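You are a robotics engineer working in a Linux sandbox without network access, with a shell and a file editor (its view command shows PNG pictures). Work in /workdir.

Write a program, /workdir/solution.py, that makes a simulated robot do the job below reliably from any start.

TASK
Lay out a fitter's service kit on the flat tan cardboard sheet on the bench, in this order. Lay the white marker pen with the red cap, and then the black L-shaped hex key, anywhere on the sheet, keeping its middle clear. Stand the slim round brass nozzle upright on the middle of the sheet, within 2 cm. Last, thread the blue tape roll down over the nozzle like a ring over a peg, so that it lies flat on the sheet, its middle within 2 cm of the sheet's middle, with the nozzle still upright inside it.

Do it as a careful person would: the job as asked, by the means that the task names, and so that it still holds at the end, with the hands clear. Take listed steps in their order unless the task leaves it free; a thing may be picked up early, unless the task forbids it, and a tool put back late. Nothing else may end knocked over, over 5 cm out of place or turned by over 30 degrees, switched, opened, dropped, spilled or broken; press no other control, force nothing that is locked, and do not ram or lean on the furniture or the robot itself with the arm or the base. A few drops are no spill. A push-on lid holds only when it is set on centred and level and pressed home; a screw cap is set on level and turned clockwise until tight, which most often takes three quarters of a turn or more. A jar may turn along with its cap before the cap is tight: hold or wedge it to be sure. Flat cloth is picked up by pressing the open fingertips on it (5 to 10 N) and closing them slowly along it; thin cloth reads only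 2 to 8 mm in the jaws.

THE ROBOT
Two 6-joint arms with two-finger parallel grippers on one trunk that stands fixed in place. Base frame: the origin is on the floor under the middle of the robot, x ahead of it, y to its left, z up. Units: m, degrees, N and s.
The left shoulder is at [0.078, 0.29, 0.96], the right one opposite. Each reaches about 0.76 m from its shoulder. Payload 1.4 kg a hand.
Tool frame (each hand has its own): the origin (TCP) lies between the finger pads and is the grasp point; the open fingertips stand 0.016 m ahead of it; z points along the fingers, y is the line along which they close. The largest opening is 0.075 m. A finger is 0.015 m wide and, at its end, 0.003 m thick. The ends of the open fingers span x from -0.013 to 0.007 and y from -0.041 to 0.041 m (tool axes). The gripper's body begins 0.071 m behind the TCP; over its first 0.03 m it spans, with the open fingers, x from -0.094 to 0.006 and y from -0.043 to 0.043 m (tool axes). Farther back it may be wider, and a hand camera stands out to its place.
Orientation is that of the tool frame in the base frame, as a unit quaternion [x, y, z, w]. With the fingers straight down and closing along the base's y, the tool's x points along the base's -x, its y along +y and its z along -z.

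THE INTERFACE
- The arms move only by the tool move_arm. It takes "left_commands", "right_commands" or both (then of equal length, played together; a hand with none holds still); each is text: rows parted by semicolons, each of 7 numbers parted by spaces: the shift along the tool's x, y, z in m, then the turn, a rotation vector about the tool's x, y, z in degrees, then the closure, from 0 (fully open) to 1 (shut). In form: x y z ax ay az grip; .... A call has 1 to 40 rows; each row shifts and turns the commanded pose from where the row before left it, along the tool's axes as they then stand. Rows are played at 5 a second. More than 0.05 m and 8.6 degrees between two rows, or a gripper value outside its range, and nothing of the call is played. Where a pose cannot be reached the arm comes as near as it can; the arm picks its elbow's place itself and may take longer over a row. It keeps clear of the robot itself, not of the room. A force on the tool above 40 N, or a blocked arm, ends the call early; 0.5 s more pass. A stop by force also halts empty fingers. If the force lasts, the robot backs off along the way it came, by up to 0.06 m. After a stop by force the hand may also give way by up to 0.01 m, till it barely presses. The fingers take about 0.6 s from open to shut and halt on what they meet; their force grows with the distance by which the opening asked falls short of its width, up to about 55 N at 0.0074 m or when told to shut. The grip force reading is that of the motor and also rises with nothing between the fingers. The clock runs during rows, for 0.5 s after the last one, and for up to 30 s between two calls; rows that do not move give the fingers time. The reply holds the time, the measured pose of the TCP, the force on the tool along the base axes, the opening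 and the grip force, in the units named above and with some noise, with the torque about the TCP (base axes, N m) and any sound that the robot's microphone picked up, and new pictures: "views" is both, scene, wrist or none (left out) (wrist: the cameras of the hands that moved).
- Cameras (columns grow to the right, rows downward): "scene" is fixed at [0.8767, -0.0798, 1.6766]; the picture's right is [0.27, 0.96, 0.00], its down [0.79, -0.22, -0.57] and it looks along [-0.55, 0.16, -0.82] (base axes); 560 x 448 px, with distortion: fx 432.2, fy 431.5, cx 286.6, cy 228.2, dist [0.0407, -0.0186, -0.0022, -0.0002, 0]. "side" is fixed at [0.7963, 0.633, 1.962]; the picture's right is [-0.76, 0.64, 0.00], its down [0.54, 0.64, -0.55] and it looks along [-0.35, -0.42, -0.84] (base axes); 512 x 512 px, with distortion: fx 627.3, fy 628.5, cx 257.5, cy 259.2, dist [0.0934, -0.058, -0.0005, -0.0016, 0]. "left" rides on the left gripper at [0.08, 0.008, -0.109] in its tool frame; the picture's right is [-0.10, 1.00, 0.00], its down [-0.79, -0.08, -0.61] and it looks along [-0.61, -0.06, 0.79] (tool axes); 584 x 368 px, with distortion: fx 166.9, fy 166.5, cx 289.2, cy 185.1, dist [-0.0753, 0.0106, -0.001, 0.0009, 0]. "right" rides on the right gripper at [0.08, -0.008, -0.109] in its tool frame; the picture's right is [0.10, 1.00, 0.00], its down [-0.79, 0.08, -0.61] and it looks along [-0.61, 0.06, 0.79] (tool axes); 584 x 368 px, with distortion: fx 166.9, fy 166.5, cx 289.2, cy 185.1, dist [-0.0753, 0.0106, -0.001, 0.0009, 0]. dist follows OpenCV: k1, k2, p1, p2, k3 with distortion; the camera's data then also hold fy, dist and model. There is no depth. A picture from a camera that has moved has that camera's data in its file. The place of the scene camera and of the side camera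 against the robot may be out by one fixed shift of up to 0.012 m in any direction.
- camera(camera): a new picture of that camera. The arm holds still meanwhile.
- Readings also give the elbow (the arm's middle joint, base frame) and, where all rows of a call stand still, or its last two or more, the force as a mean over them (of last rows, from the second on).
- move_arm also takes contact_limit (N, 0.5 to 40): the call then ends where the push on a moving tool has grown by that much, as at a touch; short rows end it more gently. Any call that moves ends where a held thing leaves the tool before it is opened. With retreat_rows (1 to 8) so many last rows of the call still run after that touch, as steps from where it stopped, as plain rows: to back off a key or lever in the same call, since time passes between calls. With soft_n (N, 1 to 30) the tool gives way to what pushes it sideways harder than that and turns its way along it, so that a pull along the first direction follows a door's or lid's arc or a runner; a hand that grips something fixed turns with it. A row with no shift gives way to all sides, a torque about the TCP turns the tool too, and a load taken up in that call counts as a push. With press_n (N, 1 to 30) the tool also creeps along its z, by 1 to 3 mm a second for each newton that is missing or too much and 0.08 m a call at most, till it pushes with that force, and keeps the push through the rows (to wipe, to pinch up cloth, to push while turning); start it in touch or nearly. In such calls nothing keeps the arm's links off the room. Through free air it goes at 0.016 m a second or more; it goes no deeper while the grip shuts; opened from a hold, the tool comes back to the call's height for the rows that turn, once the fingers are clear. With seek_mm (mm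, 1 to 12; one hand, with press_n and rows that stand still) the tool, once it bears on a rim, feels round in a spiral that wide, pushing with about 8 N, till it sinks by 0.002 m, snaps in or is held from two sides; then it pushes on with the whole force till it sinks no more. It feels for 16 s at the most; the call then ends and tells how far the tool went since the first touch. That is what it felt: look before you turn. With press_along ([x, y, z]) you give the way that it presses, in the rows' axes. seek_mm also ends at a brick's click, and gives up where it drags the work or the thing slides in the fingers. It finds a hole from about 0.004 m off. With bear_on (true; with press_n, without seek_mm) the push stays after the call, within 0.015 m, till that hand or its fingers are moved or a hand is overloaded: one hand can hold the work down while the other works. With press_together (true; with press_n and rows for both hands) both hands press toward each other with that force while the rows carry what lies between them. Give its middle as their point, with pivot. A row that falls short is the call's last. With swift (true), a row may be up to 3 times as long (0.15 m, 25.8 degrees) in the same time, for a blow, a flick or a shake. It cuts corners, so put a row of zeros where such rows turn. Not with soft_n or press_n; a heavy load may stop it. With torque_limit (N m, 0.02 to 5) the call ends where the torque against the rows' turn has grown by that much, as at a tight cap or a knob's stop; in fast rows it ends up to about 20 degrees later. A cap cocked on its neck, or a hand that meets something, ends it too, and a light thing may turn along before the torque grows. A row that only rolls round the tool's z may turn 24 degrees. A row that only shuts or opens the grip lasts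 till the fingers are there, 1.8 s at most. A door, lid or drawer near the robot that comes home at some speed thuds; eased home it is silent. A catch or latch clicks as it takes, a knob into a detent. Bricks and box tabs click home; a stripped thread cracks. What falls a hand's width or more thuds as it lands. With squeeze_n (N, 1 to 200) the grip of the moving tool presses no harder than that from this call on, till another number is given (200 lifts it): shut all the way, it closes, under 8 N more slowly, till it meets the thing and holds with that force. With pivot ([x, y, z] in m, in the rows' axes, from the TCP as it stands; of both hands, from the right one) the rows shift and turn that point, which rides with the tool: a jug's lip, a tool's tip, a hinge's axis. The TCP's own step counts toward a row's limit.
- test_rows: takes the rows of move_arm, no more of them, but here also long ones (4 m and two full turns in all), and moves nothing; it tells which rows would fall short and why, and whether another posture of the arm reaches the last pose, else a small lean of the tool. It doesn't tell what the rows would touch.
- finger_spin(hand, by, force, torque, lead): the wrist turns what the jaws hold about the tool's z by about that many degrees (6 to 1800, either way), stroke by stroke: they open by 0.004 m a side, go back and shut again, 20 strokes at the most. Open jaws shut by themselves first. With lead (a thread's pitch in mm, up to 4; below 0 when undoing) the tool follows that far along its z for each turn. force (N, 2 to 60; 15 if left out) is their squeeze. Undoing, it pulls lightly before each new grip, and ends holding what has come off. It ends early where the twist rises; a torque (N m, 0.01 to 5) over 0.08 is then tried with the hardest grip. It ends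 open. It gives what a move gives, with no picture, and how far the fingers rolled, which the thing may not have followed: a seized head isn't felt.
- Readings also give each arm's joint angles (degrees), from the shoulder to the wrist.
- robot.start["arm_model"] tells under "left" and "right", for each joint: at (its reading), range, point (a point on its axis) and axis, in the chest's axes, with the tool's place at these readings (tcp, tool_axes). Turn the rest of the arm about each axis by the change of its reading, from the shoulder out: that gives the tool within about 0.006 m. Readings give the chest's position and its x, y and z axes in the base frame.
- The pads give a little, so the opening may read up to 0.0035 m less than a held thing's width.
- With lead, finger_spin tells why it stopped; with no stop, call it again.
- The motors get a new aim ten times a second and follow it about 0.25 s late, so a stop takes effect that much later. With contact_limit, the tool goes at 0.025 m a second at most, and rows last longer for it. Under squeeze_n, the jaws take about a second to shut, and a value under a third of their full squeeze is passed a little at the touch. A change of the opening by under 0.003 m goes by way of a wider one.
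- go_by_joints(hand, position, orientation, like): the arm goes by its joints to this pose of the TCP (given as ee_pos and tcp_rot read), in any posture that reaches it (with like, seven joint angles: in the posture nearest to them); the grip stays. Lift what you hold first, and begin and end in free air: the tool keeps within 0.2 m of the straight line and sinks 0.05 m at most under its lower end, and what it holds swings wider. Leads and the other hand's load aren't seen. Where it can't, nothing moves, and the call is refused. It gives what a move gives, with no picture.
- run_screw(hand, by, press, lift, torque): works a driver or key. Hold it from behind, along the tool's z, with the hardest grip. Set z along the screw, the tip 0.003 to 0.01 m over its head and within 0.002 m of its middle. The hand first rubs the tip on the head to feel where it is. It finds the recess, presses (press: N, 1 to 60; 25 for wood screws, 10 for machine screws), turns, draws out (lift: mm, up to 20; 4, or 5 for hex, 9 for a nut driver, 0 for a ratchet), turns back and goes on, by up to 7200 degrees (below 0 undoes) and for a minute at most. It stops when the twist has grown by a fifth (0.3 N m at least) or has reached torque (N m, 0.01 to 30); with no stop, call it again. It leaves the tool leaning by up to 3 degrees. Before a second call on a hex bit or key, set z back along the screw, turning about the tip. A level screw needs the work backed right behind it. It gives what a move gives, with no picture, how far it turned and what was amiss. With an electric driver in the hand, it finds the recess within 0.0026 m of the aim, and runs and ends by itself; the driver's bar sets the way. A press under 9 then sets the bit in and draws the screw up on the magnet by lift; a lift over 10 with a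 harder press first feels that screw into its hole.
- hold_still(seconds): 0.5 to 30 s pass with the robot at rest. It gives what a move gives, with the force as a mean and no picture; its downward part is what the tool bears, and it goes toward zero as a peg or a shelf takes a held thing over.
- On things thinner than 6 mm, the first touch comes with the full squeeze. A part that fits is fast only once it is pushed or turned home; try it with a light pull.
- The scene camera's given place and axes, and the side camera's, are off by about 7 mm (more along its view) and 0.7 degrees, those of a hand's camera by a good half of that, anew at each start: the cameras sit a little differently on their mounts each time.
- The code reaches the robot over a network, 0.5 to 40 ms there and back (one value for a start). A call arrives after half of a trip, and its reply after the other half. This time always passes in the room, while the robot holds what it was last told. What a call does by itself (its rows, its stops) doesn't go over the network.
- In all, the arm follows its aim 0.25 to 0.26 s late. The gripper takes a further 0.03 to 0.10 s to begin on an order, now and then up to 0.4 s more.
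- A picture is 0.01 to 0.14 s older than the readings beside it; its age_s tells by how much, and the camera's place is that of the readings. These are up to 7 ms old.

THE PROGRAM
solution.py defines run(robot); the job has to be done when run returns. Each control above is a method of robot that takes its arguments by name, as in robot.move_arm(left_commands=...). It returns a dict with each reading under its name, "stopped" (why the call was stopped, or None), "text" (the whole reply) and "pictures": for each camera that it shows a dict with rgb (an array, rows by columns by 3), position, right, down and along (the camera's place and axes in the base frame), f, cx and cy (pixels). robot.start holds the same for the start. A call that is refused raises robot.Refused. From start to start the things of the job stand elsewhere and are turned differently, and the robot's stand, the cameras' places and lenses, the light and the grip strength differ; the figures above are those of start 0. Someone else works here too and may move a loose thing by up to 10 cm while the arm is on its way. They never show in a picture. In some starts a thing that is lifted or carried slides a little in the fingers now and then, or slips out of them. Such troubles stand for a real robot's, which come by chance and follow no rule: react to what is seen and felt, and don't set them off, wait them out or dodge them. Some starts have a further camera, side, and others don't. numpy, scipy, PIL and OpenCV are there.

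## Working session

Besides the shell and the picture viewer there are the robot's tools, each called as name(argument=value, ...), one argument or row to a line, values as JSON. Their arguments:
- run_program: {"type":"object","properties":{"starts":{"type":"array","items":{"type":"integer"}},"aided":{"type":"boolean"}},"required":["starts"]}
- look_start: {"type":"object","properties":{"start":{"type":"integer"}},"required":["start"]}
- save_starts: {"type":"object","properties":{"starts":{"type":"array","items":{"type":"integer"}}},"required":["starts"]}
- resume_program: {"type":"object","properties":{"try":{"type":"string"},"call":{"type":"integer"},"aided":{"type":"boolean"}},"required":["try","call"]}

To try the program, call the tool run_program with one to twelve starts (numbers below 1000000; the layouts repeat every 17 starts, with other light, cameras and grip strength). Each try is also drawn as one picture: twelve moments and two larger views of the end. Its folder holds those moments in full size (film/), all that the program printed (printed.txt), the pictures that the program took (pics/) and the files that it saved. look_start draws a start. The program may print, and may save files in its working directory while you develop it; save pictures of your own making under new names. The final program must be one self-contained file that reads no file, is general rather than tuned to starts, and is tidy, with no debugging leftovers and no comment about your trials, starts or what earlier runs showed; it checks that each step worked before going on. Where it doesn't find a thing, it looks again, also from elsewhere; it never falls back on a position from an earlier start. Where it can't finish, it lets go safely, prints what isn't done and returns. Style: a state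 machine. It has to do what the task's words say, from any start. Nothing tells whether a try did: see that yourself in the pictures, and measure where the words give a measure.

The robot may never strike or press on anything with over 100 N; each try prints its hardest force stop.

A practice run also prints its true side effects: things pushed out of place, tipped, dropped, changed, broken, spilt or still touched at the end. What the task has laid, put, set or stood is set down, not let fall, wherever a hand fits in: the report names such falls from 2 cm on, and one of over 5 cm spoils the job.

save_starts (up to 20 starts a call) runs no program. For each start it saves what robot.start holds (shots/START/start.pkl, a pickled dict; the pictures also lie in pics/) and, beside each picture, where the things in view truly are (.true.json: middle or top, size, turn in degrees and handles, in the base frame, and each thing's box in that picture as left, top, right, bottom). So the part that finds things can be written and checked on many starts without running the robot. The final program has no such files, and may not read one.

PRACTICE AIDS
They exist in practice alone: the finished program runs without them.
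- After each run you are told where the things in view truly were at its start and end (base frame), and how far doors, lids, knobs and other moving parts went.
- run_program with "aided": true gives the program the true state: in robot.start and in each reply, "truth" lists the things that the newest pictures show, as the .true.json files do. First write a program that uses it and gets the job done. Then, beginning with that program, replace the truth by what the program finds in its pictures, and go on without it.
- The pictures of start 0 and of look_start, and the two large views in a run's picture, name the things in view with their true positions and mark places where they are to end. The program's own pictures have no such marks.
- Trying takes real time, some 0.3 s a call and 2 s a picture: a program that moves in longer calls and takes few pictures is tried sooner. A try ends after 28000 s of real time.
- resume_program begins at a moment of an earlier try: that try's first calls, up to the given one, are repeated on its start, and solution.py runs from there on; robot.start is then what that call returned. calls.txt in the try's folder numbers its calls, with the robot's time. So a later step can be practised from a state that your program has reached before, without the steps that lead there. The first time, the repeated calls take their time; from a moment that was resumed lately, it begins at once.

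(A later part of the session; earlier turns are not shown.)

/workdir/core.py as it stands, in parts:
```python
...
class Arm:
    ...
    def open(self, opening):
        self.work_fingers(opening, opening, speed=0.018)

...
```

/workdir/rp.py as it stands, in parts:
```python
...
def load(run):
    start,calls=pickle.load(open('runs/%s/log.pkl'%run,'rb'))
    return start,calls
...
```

View /workdir/slips_023.png

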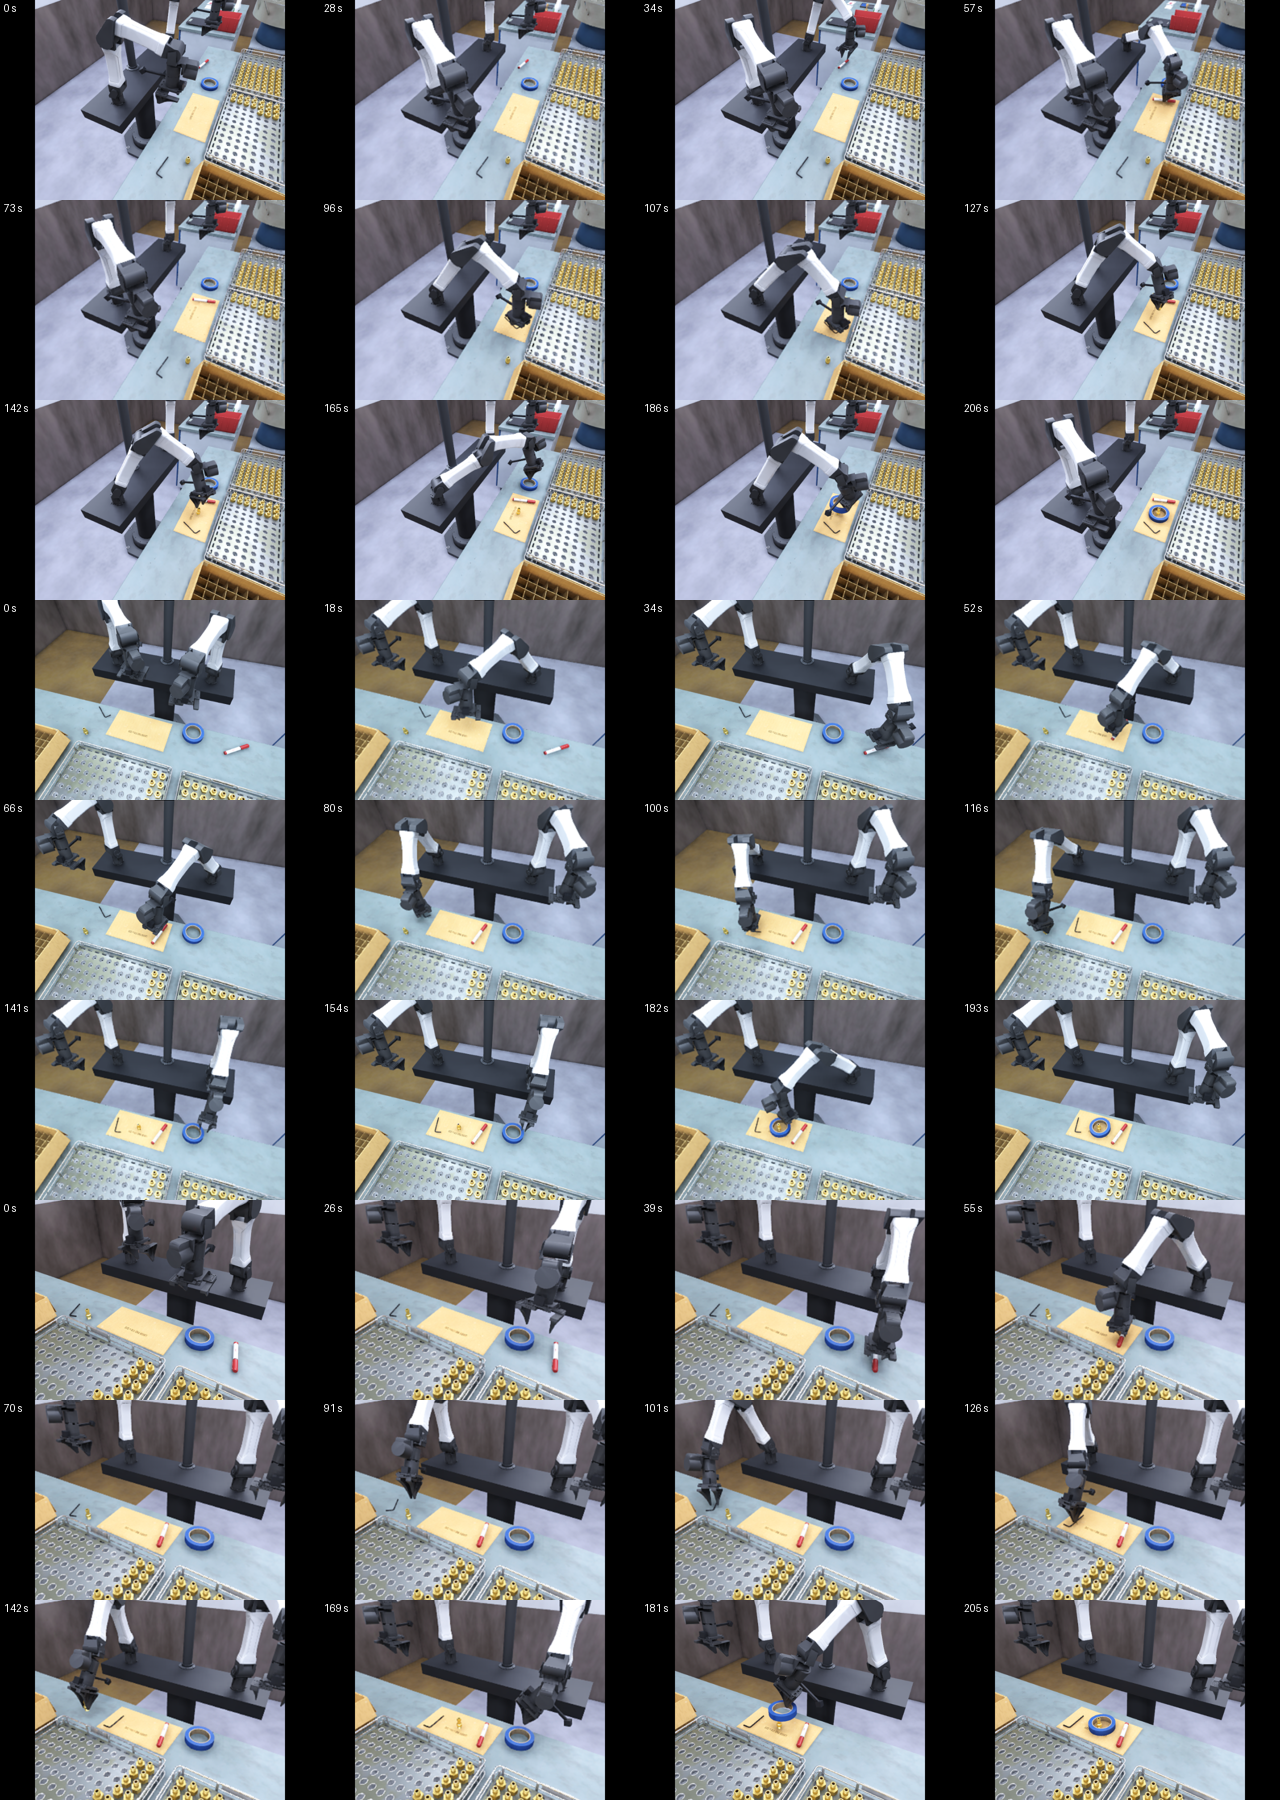

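run_program(
  starts=[3141,27182,61803,141421,173205,223606,314159,424242,577215,707106,866025,951056],
)

```text
start 3141: the program ran to its end; ended at 180 s after 155 calls; force stops 0; side effects: none; picture: runs/024_start3141/film.png
truly, at the start (base frame, m): marker pen middle [0.42, 0.486, 0.769], turned 124.0 degrees; corrugated layer pad middle [0.442, -0.019, 0.761], turned -2.0 degrees; hex key middle [0.385, -0.257, 0.762], turned 49.0 degrees; brass nozzle middle [0.543, -0.279, 0.785], turned 179.0 degrees; masking tape middle [0.392, 0.262, 0.772], turned -101.0 degrees; brass fitting middle [0.659, 0.136, 0.807], turned -139.0 degrees; brass fitting middle [0.66, 0.172, 0.807], turned -26.0 degrees; brass fitting middle [0.66, 0.278, 0.807], turned 157.0 degrees; brass fitting middle [0.697, 0.136, 0.807], turned 159.0 degrees; brass fitting middle [0.696, 0.173, 0.807], turned -150.0 degrees; bench carton front flap middle [0.604, -0.425, 0.84], turned to 258.0 degrees (shut 0.0, open 240.0); brass fitting middle [0.659, 0.314, 0.807], turned -80.0 degrees
truly, at the end (base frame, m): marker pen middle [0.445, 0.096, 0.771], turned 164.0 degrees; corrugated layer pad middle [0.443, -0.019, 0.761], turned -2.0 degrees; hex key middle [0.449, -0.134, 0.765], turned 13.0 degrees; brass nozzle middle [0.445, -0.02, 0.788], turned 178.0 degrees; masking tape middle [0.437, -0.014, 0.775], turned -95.0 degrees; bench carton front flap middle [0.604, -0.425, 0.84], turned to 258.0 degrees (shut 0.0, open 240.0); brass fitting middle [0.66, 0.425, 0.807], turned 164.0 degrees; brass fitting middle [0.659, 0.461, 0.807], turned 40.0 degrees; brass fitting middle [0.659, 0.388, 0.807], turned 160.0 degrees; brass fitting middle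 [0.659, 0.498, 0.807], turned 161.0 degrees; brass fitting middle [0.66, 0.351, 0.807], turned 157.0 degrees; brass fitting middle [0.66, 0.535, 0.807], turned 90.0 degrees; brass fitting middle [0.659, 0.314, 0.807], turned -80.0 degrees; brass fitting middle [0.66, 0.278, 0.807], turned 157.0 degrees
truly, parts that move: bench carton front flap turns from 0 (shut) to 240 (open) degrees: 258 at the start, 258 to 258 on the way, 258 at the end; bench carton left flap turns from 0 (shut) to 240 (open) degrees: 255 at the start, 255 to 255 on the way, 255 at the end; bench carton right flap turns from 0 (shut) to 240 (open) degrees: 255 at the start, 255 to 255 on the way, 255 at the end
The kit is laid out.

start 27182: the program ran to its end; ended at 207 s after 180 calls; force stops 0; side effects: none; picture: runs/024_start27182/film.png
truly, at the start (base frame, m): marker pen middle [0.51, 0.274, 0.769], turned 159.0 degrees; corrugated layer pad middle [0.52, -0.1, 0.761], turned 0.0 degrees; hex key middle [0.469, -0.332, 0.762], turned -130.0 degrees; brass nozzle middle [0.629, -0.401, 0.785], turned 86.0 degrees; masking tape middle [0.48, 0.148, 0.772], turned -169.0 degrees
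truly, at the end (base frame, m): marker pen middle [0.518, 0.014, 0.772], turned 165.0 degrees; corrugated layer pad middle [0.521, -0.101, 0.761], turned 0.0 degrees; hex key middle [0.499, -0.207, 0.765], turned -150.0 degrees; brass nozzle middle [0.52, -0.102, 0.788], turned 86.0 degrees; masking tape middle [0.519, -0.096, 0.775], turned -171.0 degrees; bench carton front flap middle [0.654, -0.525, 0.84], turned to 258.0 degrees (shut 0.0, open 240.0)
truly, parts that move: bench carton front flap turns from 0 (shut) to 240 (open) degrees: 258 at the start, 258 to 258 on the way, 258 at the end; bench carton left flap turns from 0 (shut) to 240 (open) degrees: 255 at the start, 255 to 255 on the way, 255 at the end; bench carton right flap turns from 0 (shut) to 240 (open) degrees: 255 at the start, 255 to 255 on the way, 255 at the end; bench carton back flap turns from 0 (shut) to 240 (open) degrees: 258 at the start, 258 to 258 on the way, 258 at the end
CARRY: stopped in row 11 (right hand): the held thing left the tool; the commanded pose is now the measured one
The kit is laid out.

start 61803: the program ran to its end; ended at 231 s after 198 calls; force stops 0; side effects: none; picture: runs/024_start61803/film.png
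truly, at the start (base frame, m): marker pen middle [0.362, 0.406, 0.769], turned -51.0 degrees; corrugated layer pad middle [0.42, 0.0, 0.761], turned 0.0 degrees; hex key middle [0.374, -0.312, 0.762], turned -124.0 degrees; brass nozzle middle [0.336, -0.193, 0.785], turned -125.0 degrees; masking tape middle [0.418, 0.242, 0.772], turned 88.0 degrees; brass fitting middle [0.61, 0.172, 0.807], turned -26.0 degrees; brass fitting middle [0.609, 0.136, 0.807], turned -139.0 degrees; brass fitting middle [0.61, 0.278, 0.807], turned 157.0 degrees; brass fitting middle [0.646, 0.173, 0.807], turned -150.0 degrees; brass fitting middle [0.647, 0.136, 0.807], turned 159.0 degrees; brass fitting middle [0.609, 0.314, 0.807], turned -80.0 degrees; brass fitting middle [0.61, 0.351, 0.807], turned 157.0 degrees; brass fitting middle [0.646, 0.277, 0.807], turned 28.0 degrees; brass fitting middle [0.646, 0.314, 0.807], turned 85.0 degrees; brass fitting middle [0.683, 0.172, 0.807], turned 160.0 degrees; brass fitting middle [0.683, 0.136, 0.807], turned -142.0 degrees
truly, at the end (base frame, m): marker pen middle [0.426, 0.106, 0.772], turned -15.0 degrees; corrugated layer pad middle [0.432, -0.006, 0.761], turned 0.0 degrees; hex key middle [0.44, -0.127, 0.765], turned -179.0 degrees; brass nozzle middle [0.434, -0.007, 0.788], turned -164.0 degrees; masking tape middle [0.426, -0.009, 0.775], turned 92.0 degrees; bench carton front flap middle [0.554, -0.425, 0.84], turned to 258.0 degrees (shut 0.0, open 240.0); brass fitting middle [0.61, 0.425, 0.807], turned 164.0 degrees; brass fitting middle [0.609, 0.461, 0.807], turned 40.0 degrees; brass fitting middle [0.609, 0.388, 0.807], turned 160.0 degrees; brass fitting middle [0.609, 0.498, 0.807], turned 161.0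 degrees; brass fitting middle [0.61, 0.351, 0.807], turned 157.0 degrees; brass fitting middle [0.61, 0.535, 0.807], turned 90.0 degrees; brass fitting middle [0.609, 0.314, 0.807], turned -80.0 degrees; brass fitting middle [0.61, 0.278, 0.807], turned 157.0 degrees; brass fitting middle [0.647, 0.424, 0.807], turned 20.0 degrees; brass fitting middle [0.646, 0.461, 0.807], turned 42.0 degrees
truly, parts that move: bench carton front flap turns from 0 (shut) to 240 (open) degrees: 258 at the start, 258 to 258 on the way, 258 at the end; bench carton left flap turns from 0 (shut) to 240 (open) degrees: 255 at the start, 255 to 255 on the way, 255 at the end; bench carton right flap turns from 0 (shut) to 240 (open) degrees: 255 at the start, 255 to 255 on the way, 255 at the end
CARRY: stopped in row 10 (right hand): the held thing left the tool; the commanded pose is now the measured one
DESCEND: the hand is held up
The kit is laid out.

start 141421: the program ran to its end; ended at 185 s after 156 calls; force stops 0; side effects: none; picture: runs/024_start141421/film.png
truly, at the start (base frame, m): marker pen middle [0.543, 0.307, 0.769], turned 80.0 degrees; corrugated layer pad middle [0.496, -0.105, 0.761], turned 3.0 degrees; hex key middle [0.472, -0.354, 0.762], turned -156.0 degrees; brass nozzle middle [0.581, -0.425, 0.785], turned -136.0 degrees; masking tape middle [0.489, 0.136, 0.772], turned 86.0 degrees; brass fitting middle [0.66, 0.435, 0.807], turned 90.0 degrees; brass fitting middle [0.659, 0.398, 0.807], turned 161.0 degrees; brass fitting middle [0.659, 0.361, 0.807], turned 40.0 degrees; brass fitting middle [0.66, 0.325, 0.807], turned 164.0 degrees; bench carton front flap middle [0.604, -0.525, 0.84], turned to 258.0 degrees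 (shut 0.0, open 240.0); brass fitting middle [0.659, 0.288, 0.807], turned 160.0 degrees
truly, at the end (base frame, m): marker pen middle [0.493, 0.004, 0.771], turned 17.0 degrees; corrugated layer pad middle [0.496, -0.105, 0.761], turned 3.0 degrees; hex key middle [0.485, -0.226, 0.765], turned -178.0 degrees; brass nozzle middle [0.498, -0.107, 0.788], turned -140.0 degrees; masking tape middle [0.492, -0.103, 0.775], turned 79.0 degrees; bench carton front flap middle [0.604, -0.525, 0.84], turned to 258.0 degrees (shut 0.0, open 240.0); brass fitting middle [0.66, 0.435, 0.807], turned 90.0 degrees; brass fitting middle [0.659, 0.398, 0.807], turned 161.0 degrees; brass fitting middle [0.659, 0.361, 0.807], turned 40.0 degrees; brass fitting middle [0.66, 0.325, 0.807], turned 164.0 degrees; brass fitting middle [0.659, 0.288, 0.807], turned 160.0 degrees; brass fitting middle [0.696, 0.436, 0.807], turned -33.0 degrees
truly, parts that move: bench carton front flap turns from 0 (shut) to 240 (open) degrees: 258 at the start, 258 to 258 on the way, 258 at the end; bench carton left flap turns from 0 (shut) to 240 (open) degrees: 255 at the start, 255 to 255 on the way, 255 at the end; bench carton right flap turns from 0 (shut) to 240 (open) degrees: 255 at the start, 255 to 255 on the way, 255 at the end
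The kit is laid out.

start 173205: the program ran to its end; ended at 178 s after 155 calls; force stops 0; side effects: none; picture: runs/024_start173205/film.png
truly, at the start (base frame, m): marker pen middle [0.517, 0.416, 0.769], turned 123.0 degrees; corrugated layer pad middle [0.475, -0.008, 0.761], turned -14.0 degrees; hex key middle [0.466, -0.369, 0.762], turned 97.0 degrees; brass nozzle middle [0.595, -0.325, 0.785], turned -139.0 degrees; masking tape middle [0.448, 0.243, 0.772], turned -96.0 degrees
truly, at the end (base frame, m): marker pen middle [0.501, 0.102, 0.772], turned 151.0 degrees; corrugated layer pad middle [0.475, -0.008, 0.761], turned -14.0 degrees; hex key middle [0.452, -0.131, 0.765], turned 151.0 degrees; brass nozzle middle [0.477, -0.01, 0.788], turned -143.0 degrees; masking tape middle [0.473, -0.008, 0.775], turned -103.0 degrees; bench carton front flap middle [0.654, -0.425, 0.84], turned to 258.0 degrees (shut 0.0, open 240.0)
truly, parts that move: bench carton front flap turns from 0 (shut) to 240 (open) degrees: 258 at the start, 258 to 258 on the way, 258 at the end; bench carton left flap turns from 0 (shut) to 240 (open) degrees: 255 at the start, 255 to 255 on the way, 255 at the end; bench carton right flap turns from 0 (shut) to 240 (open) degrees: 255 at the start, 255 to 255 on the way, 255 at the end
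The kit is laid out.

start 223606: the program ran to its end; ended at 277 s after 228 calls; force stops 0; side effects: none; picture: runs/024_start223606/film.png
truly, at the start (base frame, m): marker pen middle [0.376, 0.429, 0.769], turned -82.0 degrees; corrugated layer pad middle [0.422, -0.039, 0.761], turned 5.0 degrees; hex key middle [0.361, -0.371, 0.762], turned -58.0 degrees; brass nozzle middle [0.353, -0.234, 0.785], turned -61.0 degrees; masking tape middle [0.351, 0.217, 0.772], turned 84.0 degrees; brass fitting middle [0.61, 0.122, 0.807], turned -26.0 degrees; brass fitting middle [0.609, 0.086, 0.807], turned -139.0 degrees; brass fitting middle [0.61, 0.228, 0.807], turned 157.0 degrees; brass fitting middle [0.609, 0.264, 0.807], turned -80.0 degrees; brass fitting middle [0.646, 0.123, 0.807], turned -150.0 degrees; brass fitting middle [0.647, 0.086, 0.807], turned 159.0 degrees; brass fitting middle [0.61, 0.301, 0.807], turned 157.0 degrees; brass fitting middle [0.646, 0.227, 0.807], turned 28.0 degrees; brass fitting middle [0.646, 0.264, 0.807], turned 85.0 degrees; brass fitting middle [0.609, 0.338, 0.807], turned 160.0 degrees; brass fitting middle [0.683, 0.122, 0.807], turned 160.0 degrees
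truly, at the end (base frame, m): marker pen middle [0.416, 0.071, 0.772], turned -161.0 degrees; corrugated layer pad middle [0.426, -0.04, 0.761], turned 5.0 degrees; hex key middle [0.426, -0.137, 0.765], turned -25.0 degrees; brass nozzle middle [0.431, -0.037, 0.788], turned -140.0 degrees; masking tape middle [0.422, -0.032, 0.775], turned 77.0 degrees; bench carton front flap middle [0.554, -0.475, 0.84], turned to 258.0 degrees (shut 0.0, open 240.0); brass fitting middle [0.609, 0.448, 0.807], turned 161.0 degrees; brass fitting middle [0.609, 0.411, 0.807], turned 40.0 degrees; brass fitting middle [0.61, 0.485, 0.807], turned 90.0 degrees; brass fitting middle [0.61, 0.375, 0.807], turned 164.0 degrees; brass fitting middle [0.609, 0.338, 0.807], turned 160.0 degrees; brass fitting middle [0.61, 0.301, 0.807], turned 157.0 degrees; brass fitting middle [0.646, 0.448, 0.807], turned 156.0 degrees; brass fitting middle [0.646, 0.411, 0.807], turned 42.0 degrees; brass fitting middle [0.609, 0.264, 0.807], turned -80.0 degrees; brass fitting middle [0.646, 0.486, 0.807], turned -33.0 degrees
truly, parts that move: bench carton front flap turns from 0 (shut) to 240 (open) degrees: 258 at the start, 258 to 258 on the way, 258 at the end; bench carton left flap turns from 0 (shut) to 240 (open) degrees: 255 at the start, 255 to 255 on the way, 255 at the end; bench carton right flap turns from 0 (shut) to 240 (open) degrees: 255 at the start, 255 to 255 on the way, 255 at the end
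CARRY: the brass nozzle is no longer in its place
The kit is laid out.

start 314159: the program ran to its end; ended at 183 s after 152 calls; force stops 0; side effects: none; picture: runs/024_start314159/film.png
truly, at the start (base frame, m): marker pen middle [0.51, 0.274, 0.769], turned 159.0 degrees; corrugated layer pad middle [0.52, -0.1, 0.761], turned 0.0 degrees; hex key middle [0.469, -0.332, 0.762], turned -130.0 degrees; brass nozzle middle [0.629, -0.401, 0.785], turned 86.0 degrees; masking tape middle [0.48, 0.148, 0.772], turned -169.0 degrees
truly, at the end (base frame, m): marker pen middle [0.516, 0.015, 0.772], turned 165.0 degrees; corrugated layer pad middle [0.52, -0.1, 0.761], turned 0.0 degrees; hex key middle [0.526, -0.223, 0.765], turned 180.0 degrees; brass nozzle middle [0.522, -0.103, 0.788], turned 82.0 degrees; masking tape middle [0.52, -0.096, 0.775], turned -172.0 degrees; bench carton front flap middle [0.654, -0.525, 0.84], turned to 258.0 degrees (shut 0.0, open 240.0)
truly, parts that move: bench carton front flap turns from 0 (shut) to 240 (open) degrees: 258 at the start, 258 to 258 on the way, 258 at the end; bench carton left flap turns from 0 (shut) to 240 (open) degrees: 255 at the start, 255 to 255 on the way, 255 at the end; bench carton right flap turns from 0 (shut) to 240 (open) degrees: 255 at the start, 255 to 255 on the way, 255 at the end
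The kit is laid out.

start 424242: the program ran to its end; ended at 180 s after 161 calls; force stops 0; side effects: none; picture: runs/024_start424242/film.png
truly, at the start (base frame, m): marker pen middle [0.524, 0.36, 0.769], turned -120.0 degrees; corrugated layer pad middle [0.47, 0.0, 0.761], turned 0.0 degrees; hex key middle [0.378, -0.298, 0.762], turned -113.0 degrees; brass nozzle middle [0.592, -0.317, 0.785], turned 0.0 degrees; masking tape middle [0.403, 0.25, 0.772], turned 173.0 degrees; brass fitting middle [0.659, 0.461, 0.807], turned 40.0 degrees; brass fitting middle [0.659, 0.498, 0.807], turned 161.0 degrees; brass fitting middle [0.66, 0.425, 0.807], turned 164.0 degrees; brass fitting middle [0.66, 0.535, 0.807], turned 90.0 degrees; brass fitting middle [0.659, 0.388, 0.807], turned 160.0 degrees; brass fitting middle [0.66, 0.351, 0.807], turned 157.0 degrees
truly, at the end (base frame, m): marker pen middle [0.47, 0.113, 0.772], turned -166.0 degrees; corrugated layer pad middle [0.47, 0.0, 0.761], turned 0.0 degrees; hex key middle [0.454, -0.122, 0.765], turned 180.0 degrees; brass nozzle middle [0.471, -0.002, 0.788], turned 0.0 degrees; masking tape middle [0.467, 0.004, 0.775], turned 170.0 degrees; bench carton front flap middle [0.604, -0.425, 0.84], turned to 258.0 degrees (shut 0.0, open 240.0); brass fitting middle [0.66, 0.425, 0.807], turned 164.0 degrees; brass fitting middle [0.659, 0.461, 0.807], turned 40.0 degrees; brass fitting middle [0.659, 0.388, 0.807], turned 160.0 degrees; brass fitting middle [0.659, 0.498, 0.807], turned 161.0 degrees; brass fitting middle [0.66, 0.351, 0.807], turned 157.0 degrees; brass fitting middle [0.66, 0.535, 0.807], turned 90.0 degrees; brass fitting middle [0.659, 0.314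, 0.807], turned -80.0 degrees; brass fitting middle [0.66, 0.278, 0.807], turned 157.0 degrees
truly, parts that move: bench carton front flap turns from 0 (shut) to 240 (open) degrees: 258 at the start, 258 to 258 on the way, 258 at the end; bench carton left flap turns from 0 (shut) to 240 (open) degrees: 255 at the start, 255 to 255 on the way, 255 at the end; bench carton right flap turns from 0 (shut) to 240 (open) degrees: 255 at the start, 255 to 255 on the way, 255 at the end
The kit is laid out.

start 577215: the program ran to its end; ended at 189 s after 166 calls; force stops 0; side effects: none; picture: runs/024_start577215/film.png
truly, at the start (base frame, m): marker pen middle [0.412, 0.447, 0.769], turned 71.0 degrees; corrugated layer pad middle [0.459, -0.085, 0.761], turned 21.0 degrees; hex key middle [0.493, -0.384, 0.762], turned 155.0 degrees; brass nozzle middle [0.509, -0.3, 0.785], turned -95.0 degrees; masking tape middle [0.465, 0.221, 0.772], turned 4.0 degrees; brass fitting middle [0.66, 0.122, 0.807], turned -26.0 degrees; brass fitting middle [0.659, 0.086, 0.807], turned -139.0 degrees; brass fitting middle [0.66, 0.228, 0.807], turned 157.0 degrees; brass fitting middle [0.659, 0.264, 0.807], turned -80.0 degrees; brass fitting middle [0.66, 0.301, 0.807], turned 157.0 degrees; brass fitting middle [0.696, 0.123, 0.807], turned -150.0 degrees; brass fitting middle [0.697, 0.086, 0.807], turned 159.0 degrees; brass fitting middle [0.696, 0.227, 0.807], turned 28.0 degrees; brass fitting middle [0.659, 0.338, 0.807], turned 160.0 degrees; brass fitting middle [0.696, 0.264, 0.807], turned 85.0 degrees
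truly, at the end (base frame, m): marker pen middle [0.419, 0.018, 0.772], turned 36.0 degrees; corrugated layer pad middle [0.459, -0.085, 0.761], turned 21.0 degrees; hex key middle [0.508, -0.196, 0.765], turned -173.0 degrees; brass nozzle middle [0.459, -0.085, 0.788], turned -96.0 degrees; masking tape middle [0.458, -0.09, 0.775], turned 7.0 degrees; bench carton front flap middle [0.604, -0.475, 0.84], turned to 258.0 degrees (shut 0.0, open 240.0); brass fitting middle [0.659, 0.448, 0.807], turned 161.0 degrees; brass fitting middle [0.659, 0.411, 0.807], turned 40.0 degrees; brass fitting middle [0.66, 0.485, 0.807], turned 90.0 degrees; brass fitting middle [0.66, 0.375, 0.807], turned 164.0 degrees; brass fitting middle [0.659, 0.338, 0.807], turned 160.0 degrees; brass fitting middle [0.66, 0.301, 0.807], turned 157.0 degrees
truly, parts that move: bench carton front flap turns from 0 (shut) to 240 (open) degrees: 258 at the start, 258 to 258 on the way, 258 at the end; bench carton left flap turns from 0 (shut) to 240 (open) degrees: 255 at the start, 255 to 255 on the way, 255 at the end; bench carton right flap turns from 0 (shut) to 240 (open) degrees: 255 at the start, 255 to 255 on the way, 255 at the end
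The kit is laid out.

start 707106: the program ran to its end; ended at 183 s after 158 calls; force stops 0; side effects: none; picture: runs/024_start707106/film.png
truly, at the start (base frame, m): marker pen middle [0.362, 0.406, 0.769], turned -51.0 degrees; corrugated layer pad middle [0.42, 0.0, 0.761], turned 0.0 degrees; hex key middle [0.374, -0.312, 0.762], turned -124.0 degrees; brass nozzle middle [0.336, -0.193, 0.785], turned -125.0 degrees; masking tape middle [0.418, 0.242, 0.772], turned 88.0 degrees; brass fitting middle [0.61, 0.172, 0.807], turned -26.0 degrees; brass fitting middle [0.609, 0.136, 0.807], turned -139.0 degrees; brass fitting middle [0.61, 0.278, 0.807], turned 157.0 degrees; brass fitting middle [0.609, 0.314, 0.807], turned -80.0 degrees; brass fitting middle [0.646, 0.173, 0.807], turned -150.0 degrees; brass fitting middle [0.647, 0.136, 0.807], turned 159.0 degrees; brass fitting middle [0.61, 0.351, 0.807], turned 157.0 degrees; brass fitting middle [0.646, 0.277, 0.807], turned 28.0 degrees; brass fitting middle [0.646, 0.314, 0.807], turned 85.0 degrees; brass fitting middle [0.609, 0.388, 0.807], turned 160.0 degrees; brass fitting middle [0.683, 0.172, 0.807], turned 160.0 degrees
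truly, at the end (base frame, m): marker pen middle [0.417, 0.11, 0.772], turned -15.0 degrees; corrugated layer pad middle [0.42, -0.001, 0.761], turned 0.0 degrees; hex key middle [0.431, -0.122, 0.765], turned 179.0 degrees; brass nozzle middle [0.417, -0.001, 0.788], turned -121.0 degrees; masking tape middle [0.41, 0.006, 0.775], turned 81.0 degrees; bench carton front flap middle [0.554, -0.425, 0.84], turned to 258.0 degrees (shut 0.0, open 240.0); brass fitting middle [0.61, 0.425, 0.807], turned 164.0 degrees; brass fitting middle [0.609, 0.461, 0.807], turned 40.0 degrees; brass fitting middle [0.609, 0.388, 0.807], turned 160.0 degrees; brass fitting middle [0.609, 0.498, 0.807], turned 161.0 degrees; brass fitting middle [0.61, 0.351, 0.807], turned 157.0 degrees; brass fitting middle [0.61, 0.535, 0.807], turned 90.0 degrees; brass fitting middle [0.609, 0.314, 0.807], turned -80.0 degrees; brass fitting middle [0.61, 0.278, 0.807], turned 157.0 degrees; brass fitting middle [0.647, 0.424, 0.807], turned 20.0 degrees; brass fitting middle [0.646, 0.461, 0.807], turned 42.0 degrees
truly, parts that move: bench carton front flap turns from 0 (shut) to 240 (open) degrees: 258 at the start, 258 to 258 on the way, 258 at the end; bench carton left flap turns from 0 (shut) to 240 (open) degrees: 255 at the start, 255 to 255 on the way, 255 at the end; bench carton right flap turns from 0 (shut) to 240 (open) degrees: 255 at the start, 255 to 255 on the way, 255 at the end
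The kit is laid out.

start 866025: the program ran to its end; ended at 177 s after 158 calls; force stops 0; side effects: none; picture: runs/024_start866025/film.png
truly, at the start (base frame, m): marker pen middle [0.445, 0.335, 0.769], turned 166.0 degrees; corrugated layer pad middle [0.47, -0.05, 0.761], turned 0.0 degrees; hex key middle [0.498, -0.337, 0.762], turned -158.0 degrees; brass nozzle middle [0.52, -0.238, 0.785], turned -153.0 degrees; masking tape middle [0.45, 0.2, 0.772], turned -90.0 degrees; brass fitting middle [0.66, 0.122, 0.807], turned -26.0 degrees; brass fitting middle [0.659, 0.086, 0.807], turned -139.0 degrees; brass fitting middle [0.66, 0.228, 0.807], turned 157.0 degrees; bench carton front flap middle [0.604, -0.475, 0.84], turned to 258.0 degrees (shut 0.0, open 240.0); brass fitting middle [0.659, 0.264, 0.807], turned -80.0 degrees; brass fitting middle [0.696, 0.123, 0.807], turned -150.0 degrees; brass fitting middle [0.697, 0.086, 0.807], turned 159.0 degrees; brass fitting middle [0.66, 0.301, 0.807], turned 157.0 degrees; brass fitting middle [0.696, 0.227, 0.807], turned 28.0 degrees; brass fitting middle [0.659, 0.338, 0.807], turned 160.0 degrees; brass fitting middle [0.696, 0.264, 0.807], turned 85.0 degrees
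truly, at the end (base frame, m): marker pen middle [0.467, 0.063, 0.772], turned 165.0 degrees; corrugated layer pad middle [0.47, -0.05, 0.761], turned 0.0 degrees; hex key middle [0.481, -0.172, 0.765], turned 179.0 degrees; brass nozzle middle [0.471, -0.051, 0.788], turned -148.0 degrees; masking tape middle [0.469, -0.051, 0.775], turned -98.0 degrees; bench carton front flap middle [0.604, -0.475, 0.84], turned to 258.0 degrees (shut 0.0, open 240.0); brass fitting middle [0.659, 0.448, 0.807], turned 161.0 degrees; brass fitting middle [0.659, 0.411, 0.807], turned 40.0 degrees; brass fitting middle [0.66, 0.485, 0.807], turned 90.0 degrees; brass fitting middle [0.66, 0.375, 0.807], turned 164.0 degrees; brass fitting middle [0.659, 0.338, 0.807], turned 160.0 degrees; brass fitting middle [0.66, 0.301, 0.807], turned 157.0 degrees; brass fitting middle [0.659, 0.264, 0.807], turned -80.0 degrees; brass fitting middle [0.696, 0.448, 0.807], turned 156.0 degrees; brass fitting middle [0.696, 0.411, 0.807], turned 42.0 degrees
truly, parts that move: bench carton front flap turns from 0 (shut) to 240 (open) degrees: 258 at the start, 258 to 258 on the way, 258 at the end; bench carton left flap turns from 0 (shut) to 240 (open) degrees: 255 at the start, 255 to 255 on the way, 255 at the end; bench carton right flap turns from 0 (shut) to 240 (open) degrees: 255 at the start, 255 to 255 on the way, 255 at the end
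The kit is laid out.

start 951056: the program ran to its end; ended at 192 s after 168 calls; force stops 0; side effects: none; picture: runs/024_start951056/film.png
truly, at the start (base frame, m): marker pen middle [0.362, 0.406, 0.769], turned -51.0 degrees; corrugated layer pad middle [0.42, 0.0, 0.761], turned 0.0 degrees; hex key middle [0.374, -0.312, 0.762], turned -124.0 degrees; brass nozzle middle [0.336, -0.193, 0.785], turned -125.0 degrees; masking tape middle [0.418, 0.242, 0.772], turned 88.0 degrees; brass fitting middle [0.61, 0.172, 0.807], turned -26.0 degrees; brass fitting middle [0.61, 0.278, 0.807], turned 157.0 degrees; brass fitting middle [0.609, 0.136, 0.807], turned -139.0 degrees; brass fitting middle [0.609, 0.314, 0.807], turned -80.0 degrees; brass fitting middle [0.646, 0.173, 0.807], turned -150.0 degrees; brass fitting middle [0.61, 0.351, 0.807], turned 157.0 degrees; brass fitting middle [0.646, 0.277, 0.807], turned 28.0 degrees; brass fitting middle [0.647, 0.136, 0.807], turned 159.0 degrees; brass fitting middle [0.646, 0.314, 0.807], turned 85.0 degrees; brass fitting middle [0.609, 0.388, 0.807], turned 160.0 degrees; brass fitting middle [0.647, 0.351, 0.807], turned 36.0 degrees
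truly, at the end (base frame, m): marker pen middle [0.416, 0.112, 0.772], turned -15.0 degrees; corrugated layer pad middle [0.42, 0.0, 0.761], turned 0.0 degrees; hex key middle [0.429, -0.122, 0.765], turned 180.0 degrees; brass nozzle middle [0.418, -0.002, 0.788], turned -109.0 degrees; masking tape middle [0.416, 0.006, 0.775], turned 82.0 degrees; bench carton front flap middle [0.554, -0.425, 0.84], turned to 258.0 degrees (shut 0.0, open 240.0); brass fitting middle [0.61, 0.425, 0.807], turned 164.0 degrees; brass fitting middle [0.609, 0.461, 0.807], turned 40.0 degrees; brass fitting middle [0.609, 0.388, 0.807], turned 160.0 degrees; brass fitting middle [0.609, 0.498, 0.807], turned 161.0 degrees; brass fitting middle [0.61, 0.351, 0.807], turned 157.0 degrees; brass fitting middle [0.61, 0.535, 0.807], turned 90.0 degrees; brass fitting middle [0.609, 0.314, 0.807], turned -80.0 degrees; brass fitting middle [0.61, 0.278, 0.807], turned 157.0 degrees; brass fitting middle [0.647, 0.424, 0.807], turned 20.0 degrees; brass fitting middle [0.646, 0.461, 0.807], turned 42.0 degrees
truly, parts that move: bench carton front flap turns from 0 (shut) to 240 (open) degrees: 258 at the start, 258 to 258 on the way, 258 at the end; bench carton left flap turns from 0 (shut) to 240 (open) degrees: 255 at the start, 255 to 255 on the way, 255 at the end; bench carton right flap turns from 0 (shut) to 240 (open) degrees: 255 at the start, 255 to 255 on the way, 255 at the end
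DESCEND: the hex key is not between the fingers
The kit is laid out.
```

View /workdir/runs/024_start61803/film.png

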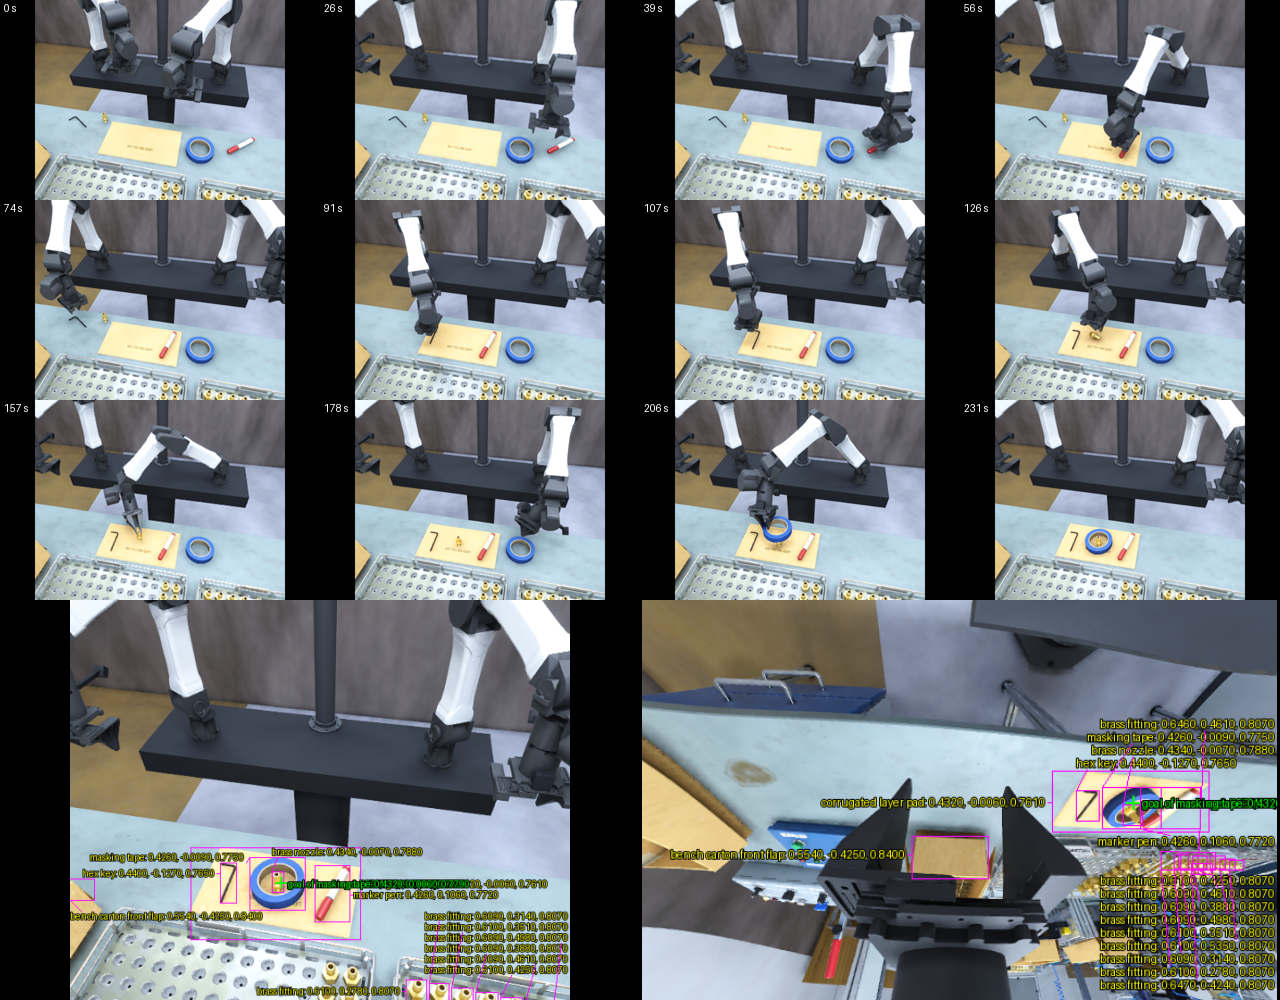

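View /workdir/runs/024_start223606/film.png

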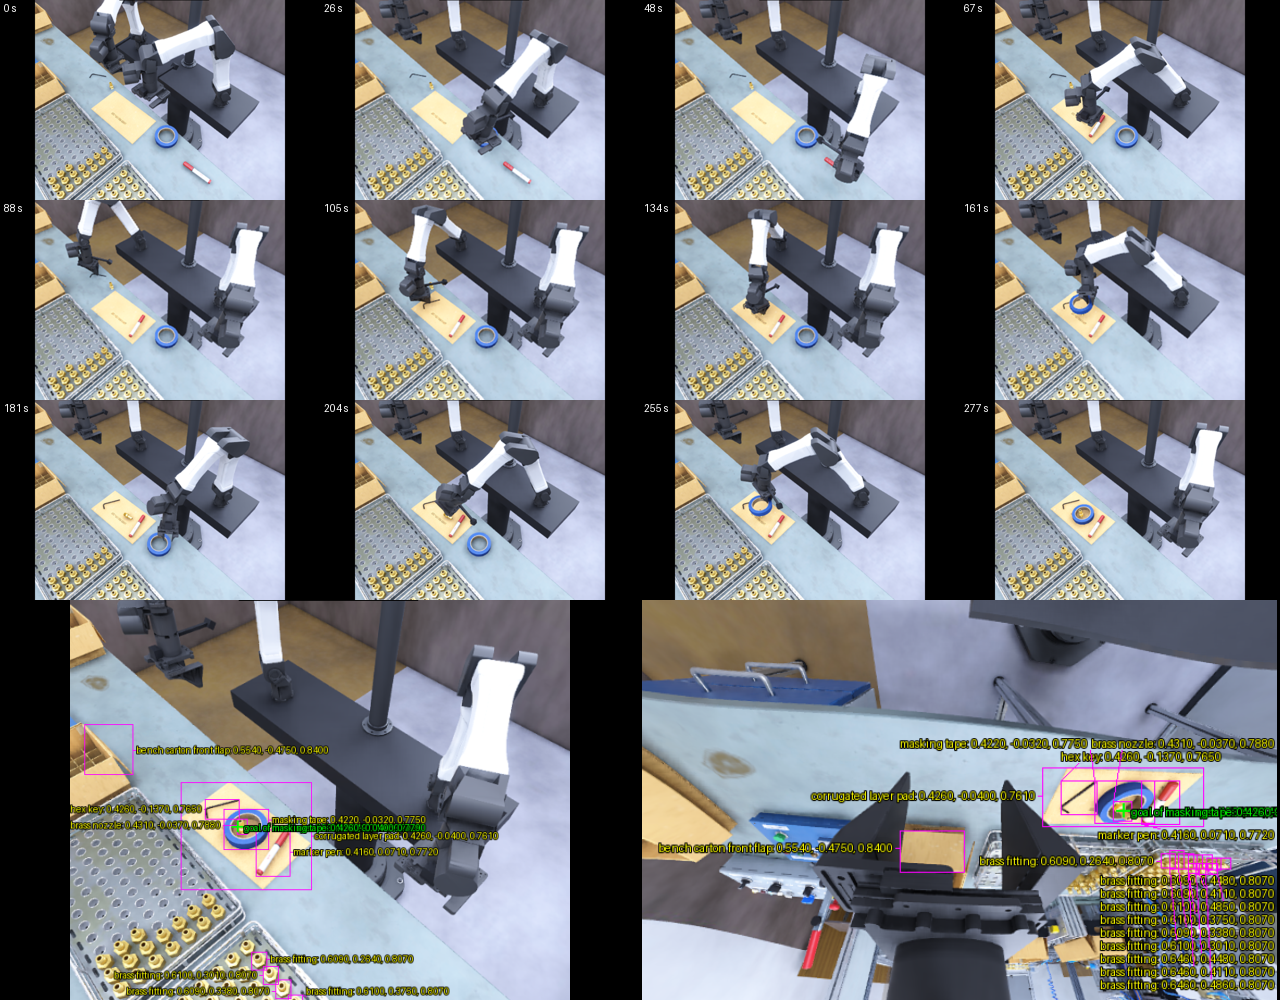

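```bash
cd /workdir && ls runs/024_start223606/pics | grep png | tr '\n' ' '; echo; ls runs/024_start61803/pics | grep png | tr '\n' ' '; echo; ls runs/024_start61803/film; grep camera runs/024_start223606/calls.txt | tr '\n' ';'; echo; grep camera runs/024_start61803/calls.txt | tr '\n' ';'
```

```text
000_left.png 000_right.png 000_scene.png 000_side.png 004_right.png 006_right.png 009_right.png 013_left.png 015_left.png 018_left.png 020_scene.png 021_side.png 024_scene.png 025_side.png 026_left.png 029_left.png 039_left.png 041_scene.png 042_side.png 043_left.png 058_scene.png 059_side.png 060_left.png 065_scene.png 066_side.png 067_right.png 071_right.png 081_right.png 084_scene.png 085_side.png 086_right.png 101_scene.png 102_side.png 103_right.png 106_scene.png 107_side.png 108_right.png 111_right.png 116_right.png 118_scene.png 119_side.png 120_right.png 131_scene.png 132_side.png 133_right.png 138_scene.png 139_side.png 140_left.png 143_left.png 146_left.png 149_scene.png 150_side.png 151_left.png 153_scene.png 154_side.png 155_left.png 169_scene.png 170_side.png 171_left.png 176_scene.png 177_side.png 178_right.png 183_scene.png 184_side.png 185_left.png 188_left.png 200_left.png 202_scene.png 203_side.png 204_left.png 214_scene.png 215_side.png 216_left.png 218_scene.png 219_side.png 220_left.png 223_left.png 226_left.png 228_scene.png 229_side.png 230_left.png 244_scene.png 245_side.png 246_left.png 249_scene.png 250_side.png 251_left.png 252_right.png 
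000_left.png 000_right.png 000_scene.png 000_side.png 004_right.png 006_right.png 009_right.png 013_left.png 015_left.png 018_left.png 020_scene.png 021_side.png 024_scene.png 025_side.png 026_left.png 029_left.png 040_left.png 043_scene.png 044_side.png 045_left.png 060_scene.png 061_side.png 062_left.png 067_scene.png 068_side.png 069_right.png 072_right.png 084_right.png 087_scene.png 088_side.png 089_right.png 105_scene.png 106_side.png 107_right.png 110_scene.png 111_side.png 112_right.png 115_right.png 120_right.png 125_scene.png 126_side.png 127_right.png 132_scene.png 133_side.png 134_left.png 138_left.png 148_left.png 151_scene.png 152_side.png 153_left.png 167_scene.png 168_side.png 169_left.png 171_scene.png 172_side.png 173_left.png 179_scene.png 180_side.png 181_left.png 183_scene.png 184_side.png 185_left.png 188_left.png 192_left.png 195_scene.png 196_side.png 197_left.png 214_scene.png 215_side.png 216_left.png 219_scene.png 220_side.png 221_left.png 222_right.png 
00_0s.png
01_26s.png
02_39s.png
03_56s.png
04_74s.png
05_91s.png
06_107s.png
07_126s.png
08_157s.png
09_178s.png
10_206s.png
11_231s.png
3 5.1 s camera;5 9.3 s camera;7 12.6 s camera;10 18.5 s camera;12 22.7 s camera;14 26.0 s camera;16 28.3 s camera;17 28.4 s camera;19 35.8 s camera;20 35.9 s camera;21 35.9 s camera;24 39.4 s camera;32 48.2 s camera;34 52.4 s camera;35 52.4 s camera;36 52.5 s camera;49 67.5 s camera;50 67.5 s camera;51 67.5 s camera;55 76.2 s camera;56 76.2 s camera;57 76.3 s camera;61 81.0 s camera;69 90.2 s camera;71 93.4 s camera;72 93.5 s camera;73 93.5 s camera;86 109.1 s camera;87 109.1 s camera;88 109.2 s camera;91 113.6 s camera;92 113.7 s camera;93 113.7 s camera;96 117.7 s camera;100 123.4 s camera;102 126.4 s camera;103 126.4 s camera;104 126.5 s camera;114 139.7 s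 camera;115 139.7 s camera;116 139.8 s camera;120 150.4 s camera;121 150.5 s camera;122 150.5 s camera;125 154.2 s camera;128 157.7 s camera;130 161.3 s camera;131 161.4 s camera;132 161.4 s camera;134 165.3 s camera;135 165.4 s camera;136 165.4 s camera;149 180.6 s camera;150 180.7 s camera;151 180.7 s camera;155 193.9 s camera;156 194.0 s camera;157 194.1 s camera;161 204.5 s camera;162 204.5 s camera;163 204.6 s camera;166 208.2 s camera;177 219.9 s camera;179 225.6 s camera;180 225.7 s camera;181 225.7 s camera;191 237.4 s camera;192 237.4 s camera;193 237.5 s camera;195 244.0 s camera;196 244.1 s camera;197 244.1 s camera;200 247.8 s camera;203 251.4 s camera;205 254.8 s camera;206 254.8 s camera;207 254.9 s camera;220 270.6 s camera;221 270.7 s camera;222 270.7 s camera;225 277.1 s camera;226 277.1 s camera;227 277.2 s camera;228 277.2 s camera;
3 5.2 s camera;5 9.2 s camera;7 12.6 s camera;10 18.4 s camera;12 22.5 s camera;14 25.8 s camera;16 28.1 s camera;17 28.1 s camera;19 33.7 s camera;20 33.7 s camera;21 33.8 s camera;24 37.2 s camera;33 46.8 s camera;35 50.4 s camera;36 50.4 s camera;37 50.5 s camera;50 65.4 s camera;51 65.4 s camera;52 65.5 s camera;56 73.6 s camera;57 73.7 s camera;58 73.7 s camera;61 77.2 s camera;71 87.7 s camera;73 90.9 s camera;74 91.0 s camera;75 91.0 s camera;89 107.0 s camera;90 107.0 s camera;91 107.0 s camera;94 110.7 s camera;95 110.8 s camera;96 110.8 s camera;99 114.7 s camera;103 119.6 s camera;107 126.1 s camera;108 126.1 s camera;109 126.2 s camera;113 137.3 s camera;114 137.3 s camera;115 137.4 s camera;119 141.8 s camera;128 151.5 s camera;130 156.6 s camera;131 156.7 s camera;132 156.7 s camera;145 171.0 s camera;146 171.0 s camera;147 171.0 s camera;149 178.4 s camera;150 178.4 s camera;151 178.5 s camera;157 186.7 s camera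;158 186.7 s camera;159 186.7 s camera;161 193.3 s camera;162 193.3 s camera;163 193.4 s camera;166 197.1 s camera;170 201.8 s camera;172 205.6 s camera;173 205.6 s camera;174 205.7 s camera;190 224.3 s camera;191 224.3 s camera;192 224.4 s camera;195 230.4 s camera;196 230.4 s camera;197 230.5 s camera;198 230.5 s camera;
```

```bash
cd /workdir && cat > crop.py <<'EOF'
import sys, json, numpy as np
from PIL import Image, ImageDraw
def crop(run, name, p, half=45, size=300):
    im = Image.open(f'runs/{run}/pics/{name}.png').convert('RGB')
    import os
    j = f'runs/{run}/pics/{name}.json'
    if not os.path.exists(j): j = f'runs/{run}/pics/000_{name.split("_")[1]}.json'
    c = json.load(open(j))
    d = np.array(p) - np.array(c['position'])
    z = d @ c['along']; f = c.get('f', c.get('fx'))
    u, v = c['cx'] + f * (d @ c['right']) / z, c['cy'] + f * (d @ c['down']) / z
    o = im.crop((int(u-half), int(v-half), int(u+half), int(v+half))).resize((size, size), Image.LANCZOS)
    ImageDraw.Draw(o).text((3, 3), name, fill=(255, 0, 0))
    return o
def sheet(tiles, cols, out):
    s = tiles[0].size[0]
    o = Image.new('RGB', (cols*s, -(-len(tiles)//cols)*s))
    for i, t in enumerate(tiles): o.paste(t, (i%cols*s, i//cols*s))
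    o.save(out)
if __name__ == '__main__':
    run, p = sys.argv[1], eval(sys.argv[2])
    sheet([crop(run, n, p, 45 if n[4] == 's' else 90) for n in sys.argv[4:]], int(sys.argv[3]), 'crops.png')
EOF
python3 crop.py 024_start223606 "(0.422,-0.039,0.79)" 4 118_scene 131_scene 138_scene 149_scene 119_side 132_side 139_side 150_side 120_right 133_right 140_left 151_left
```

```text
(no output)
```

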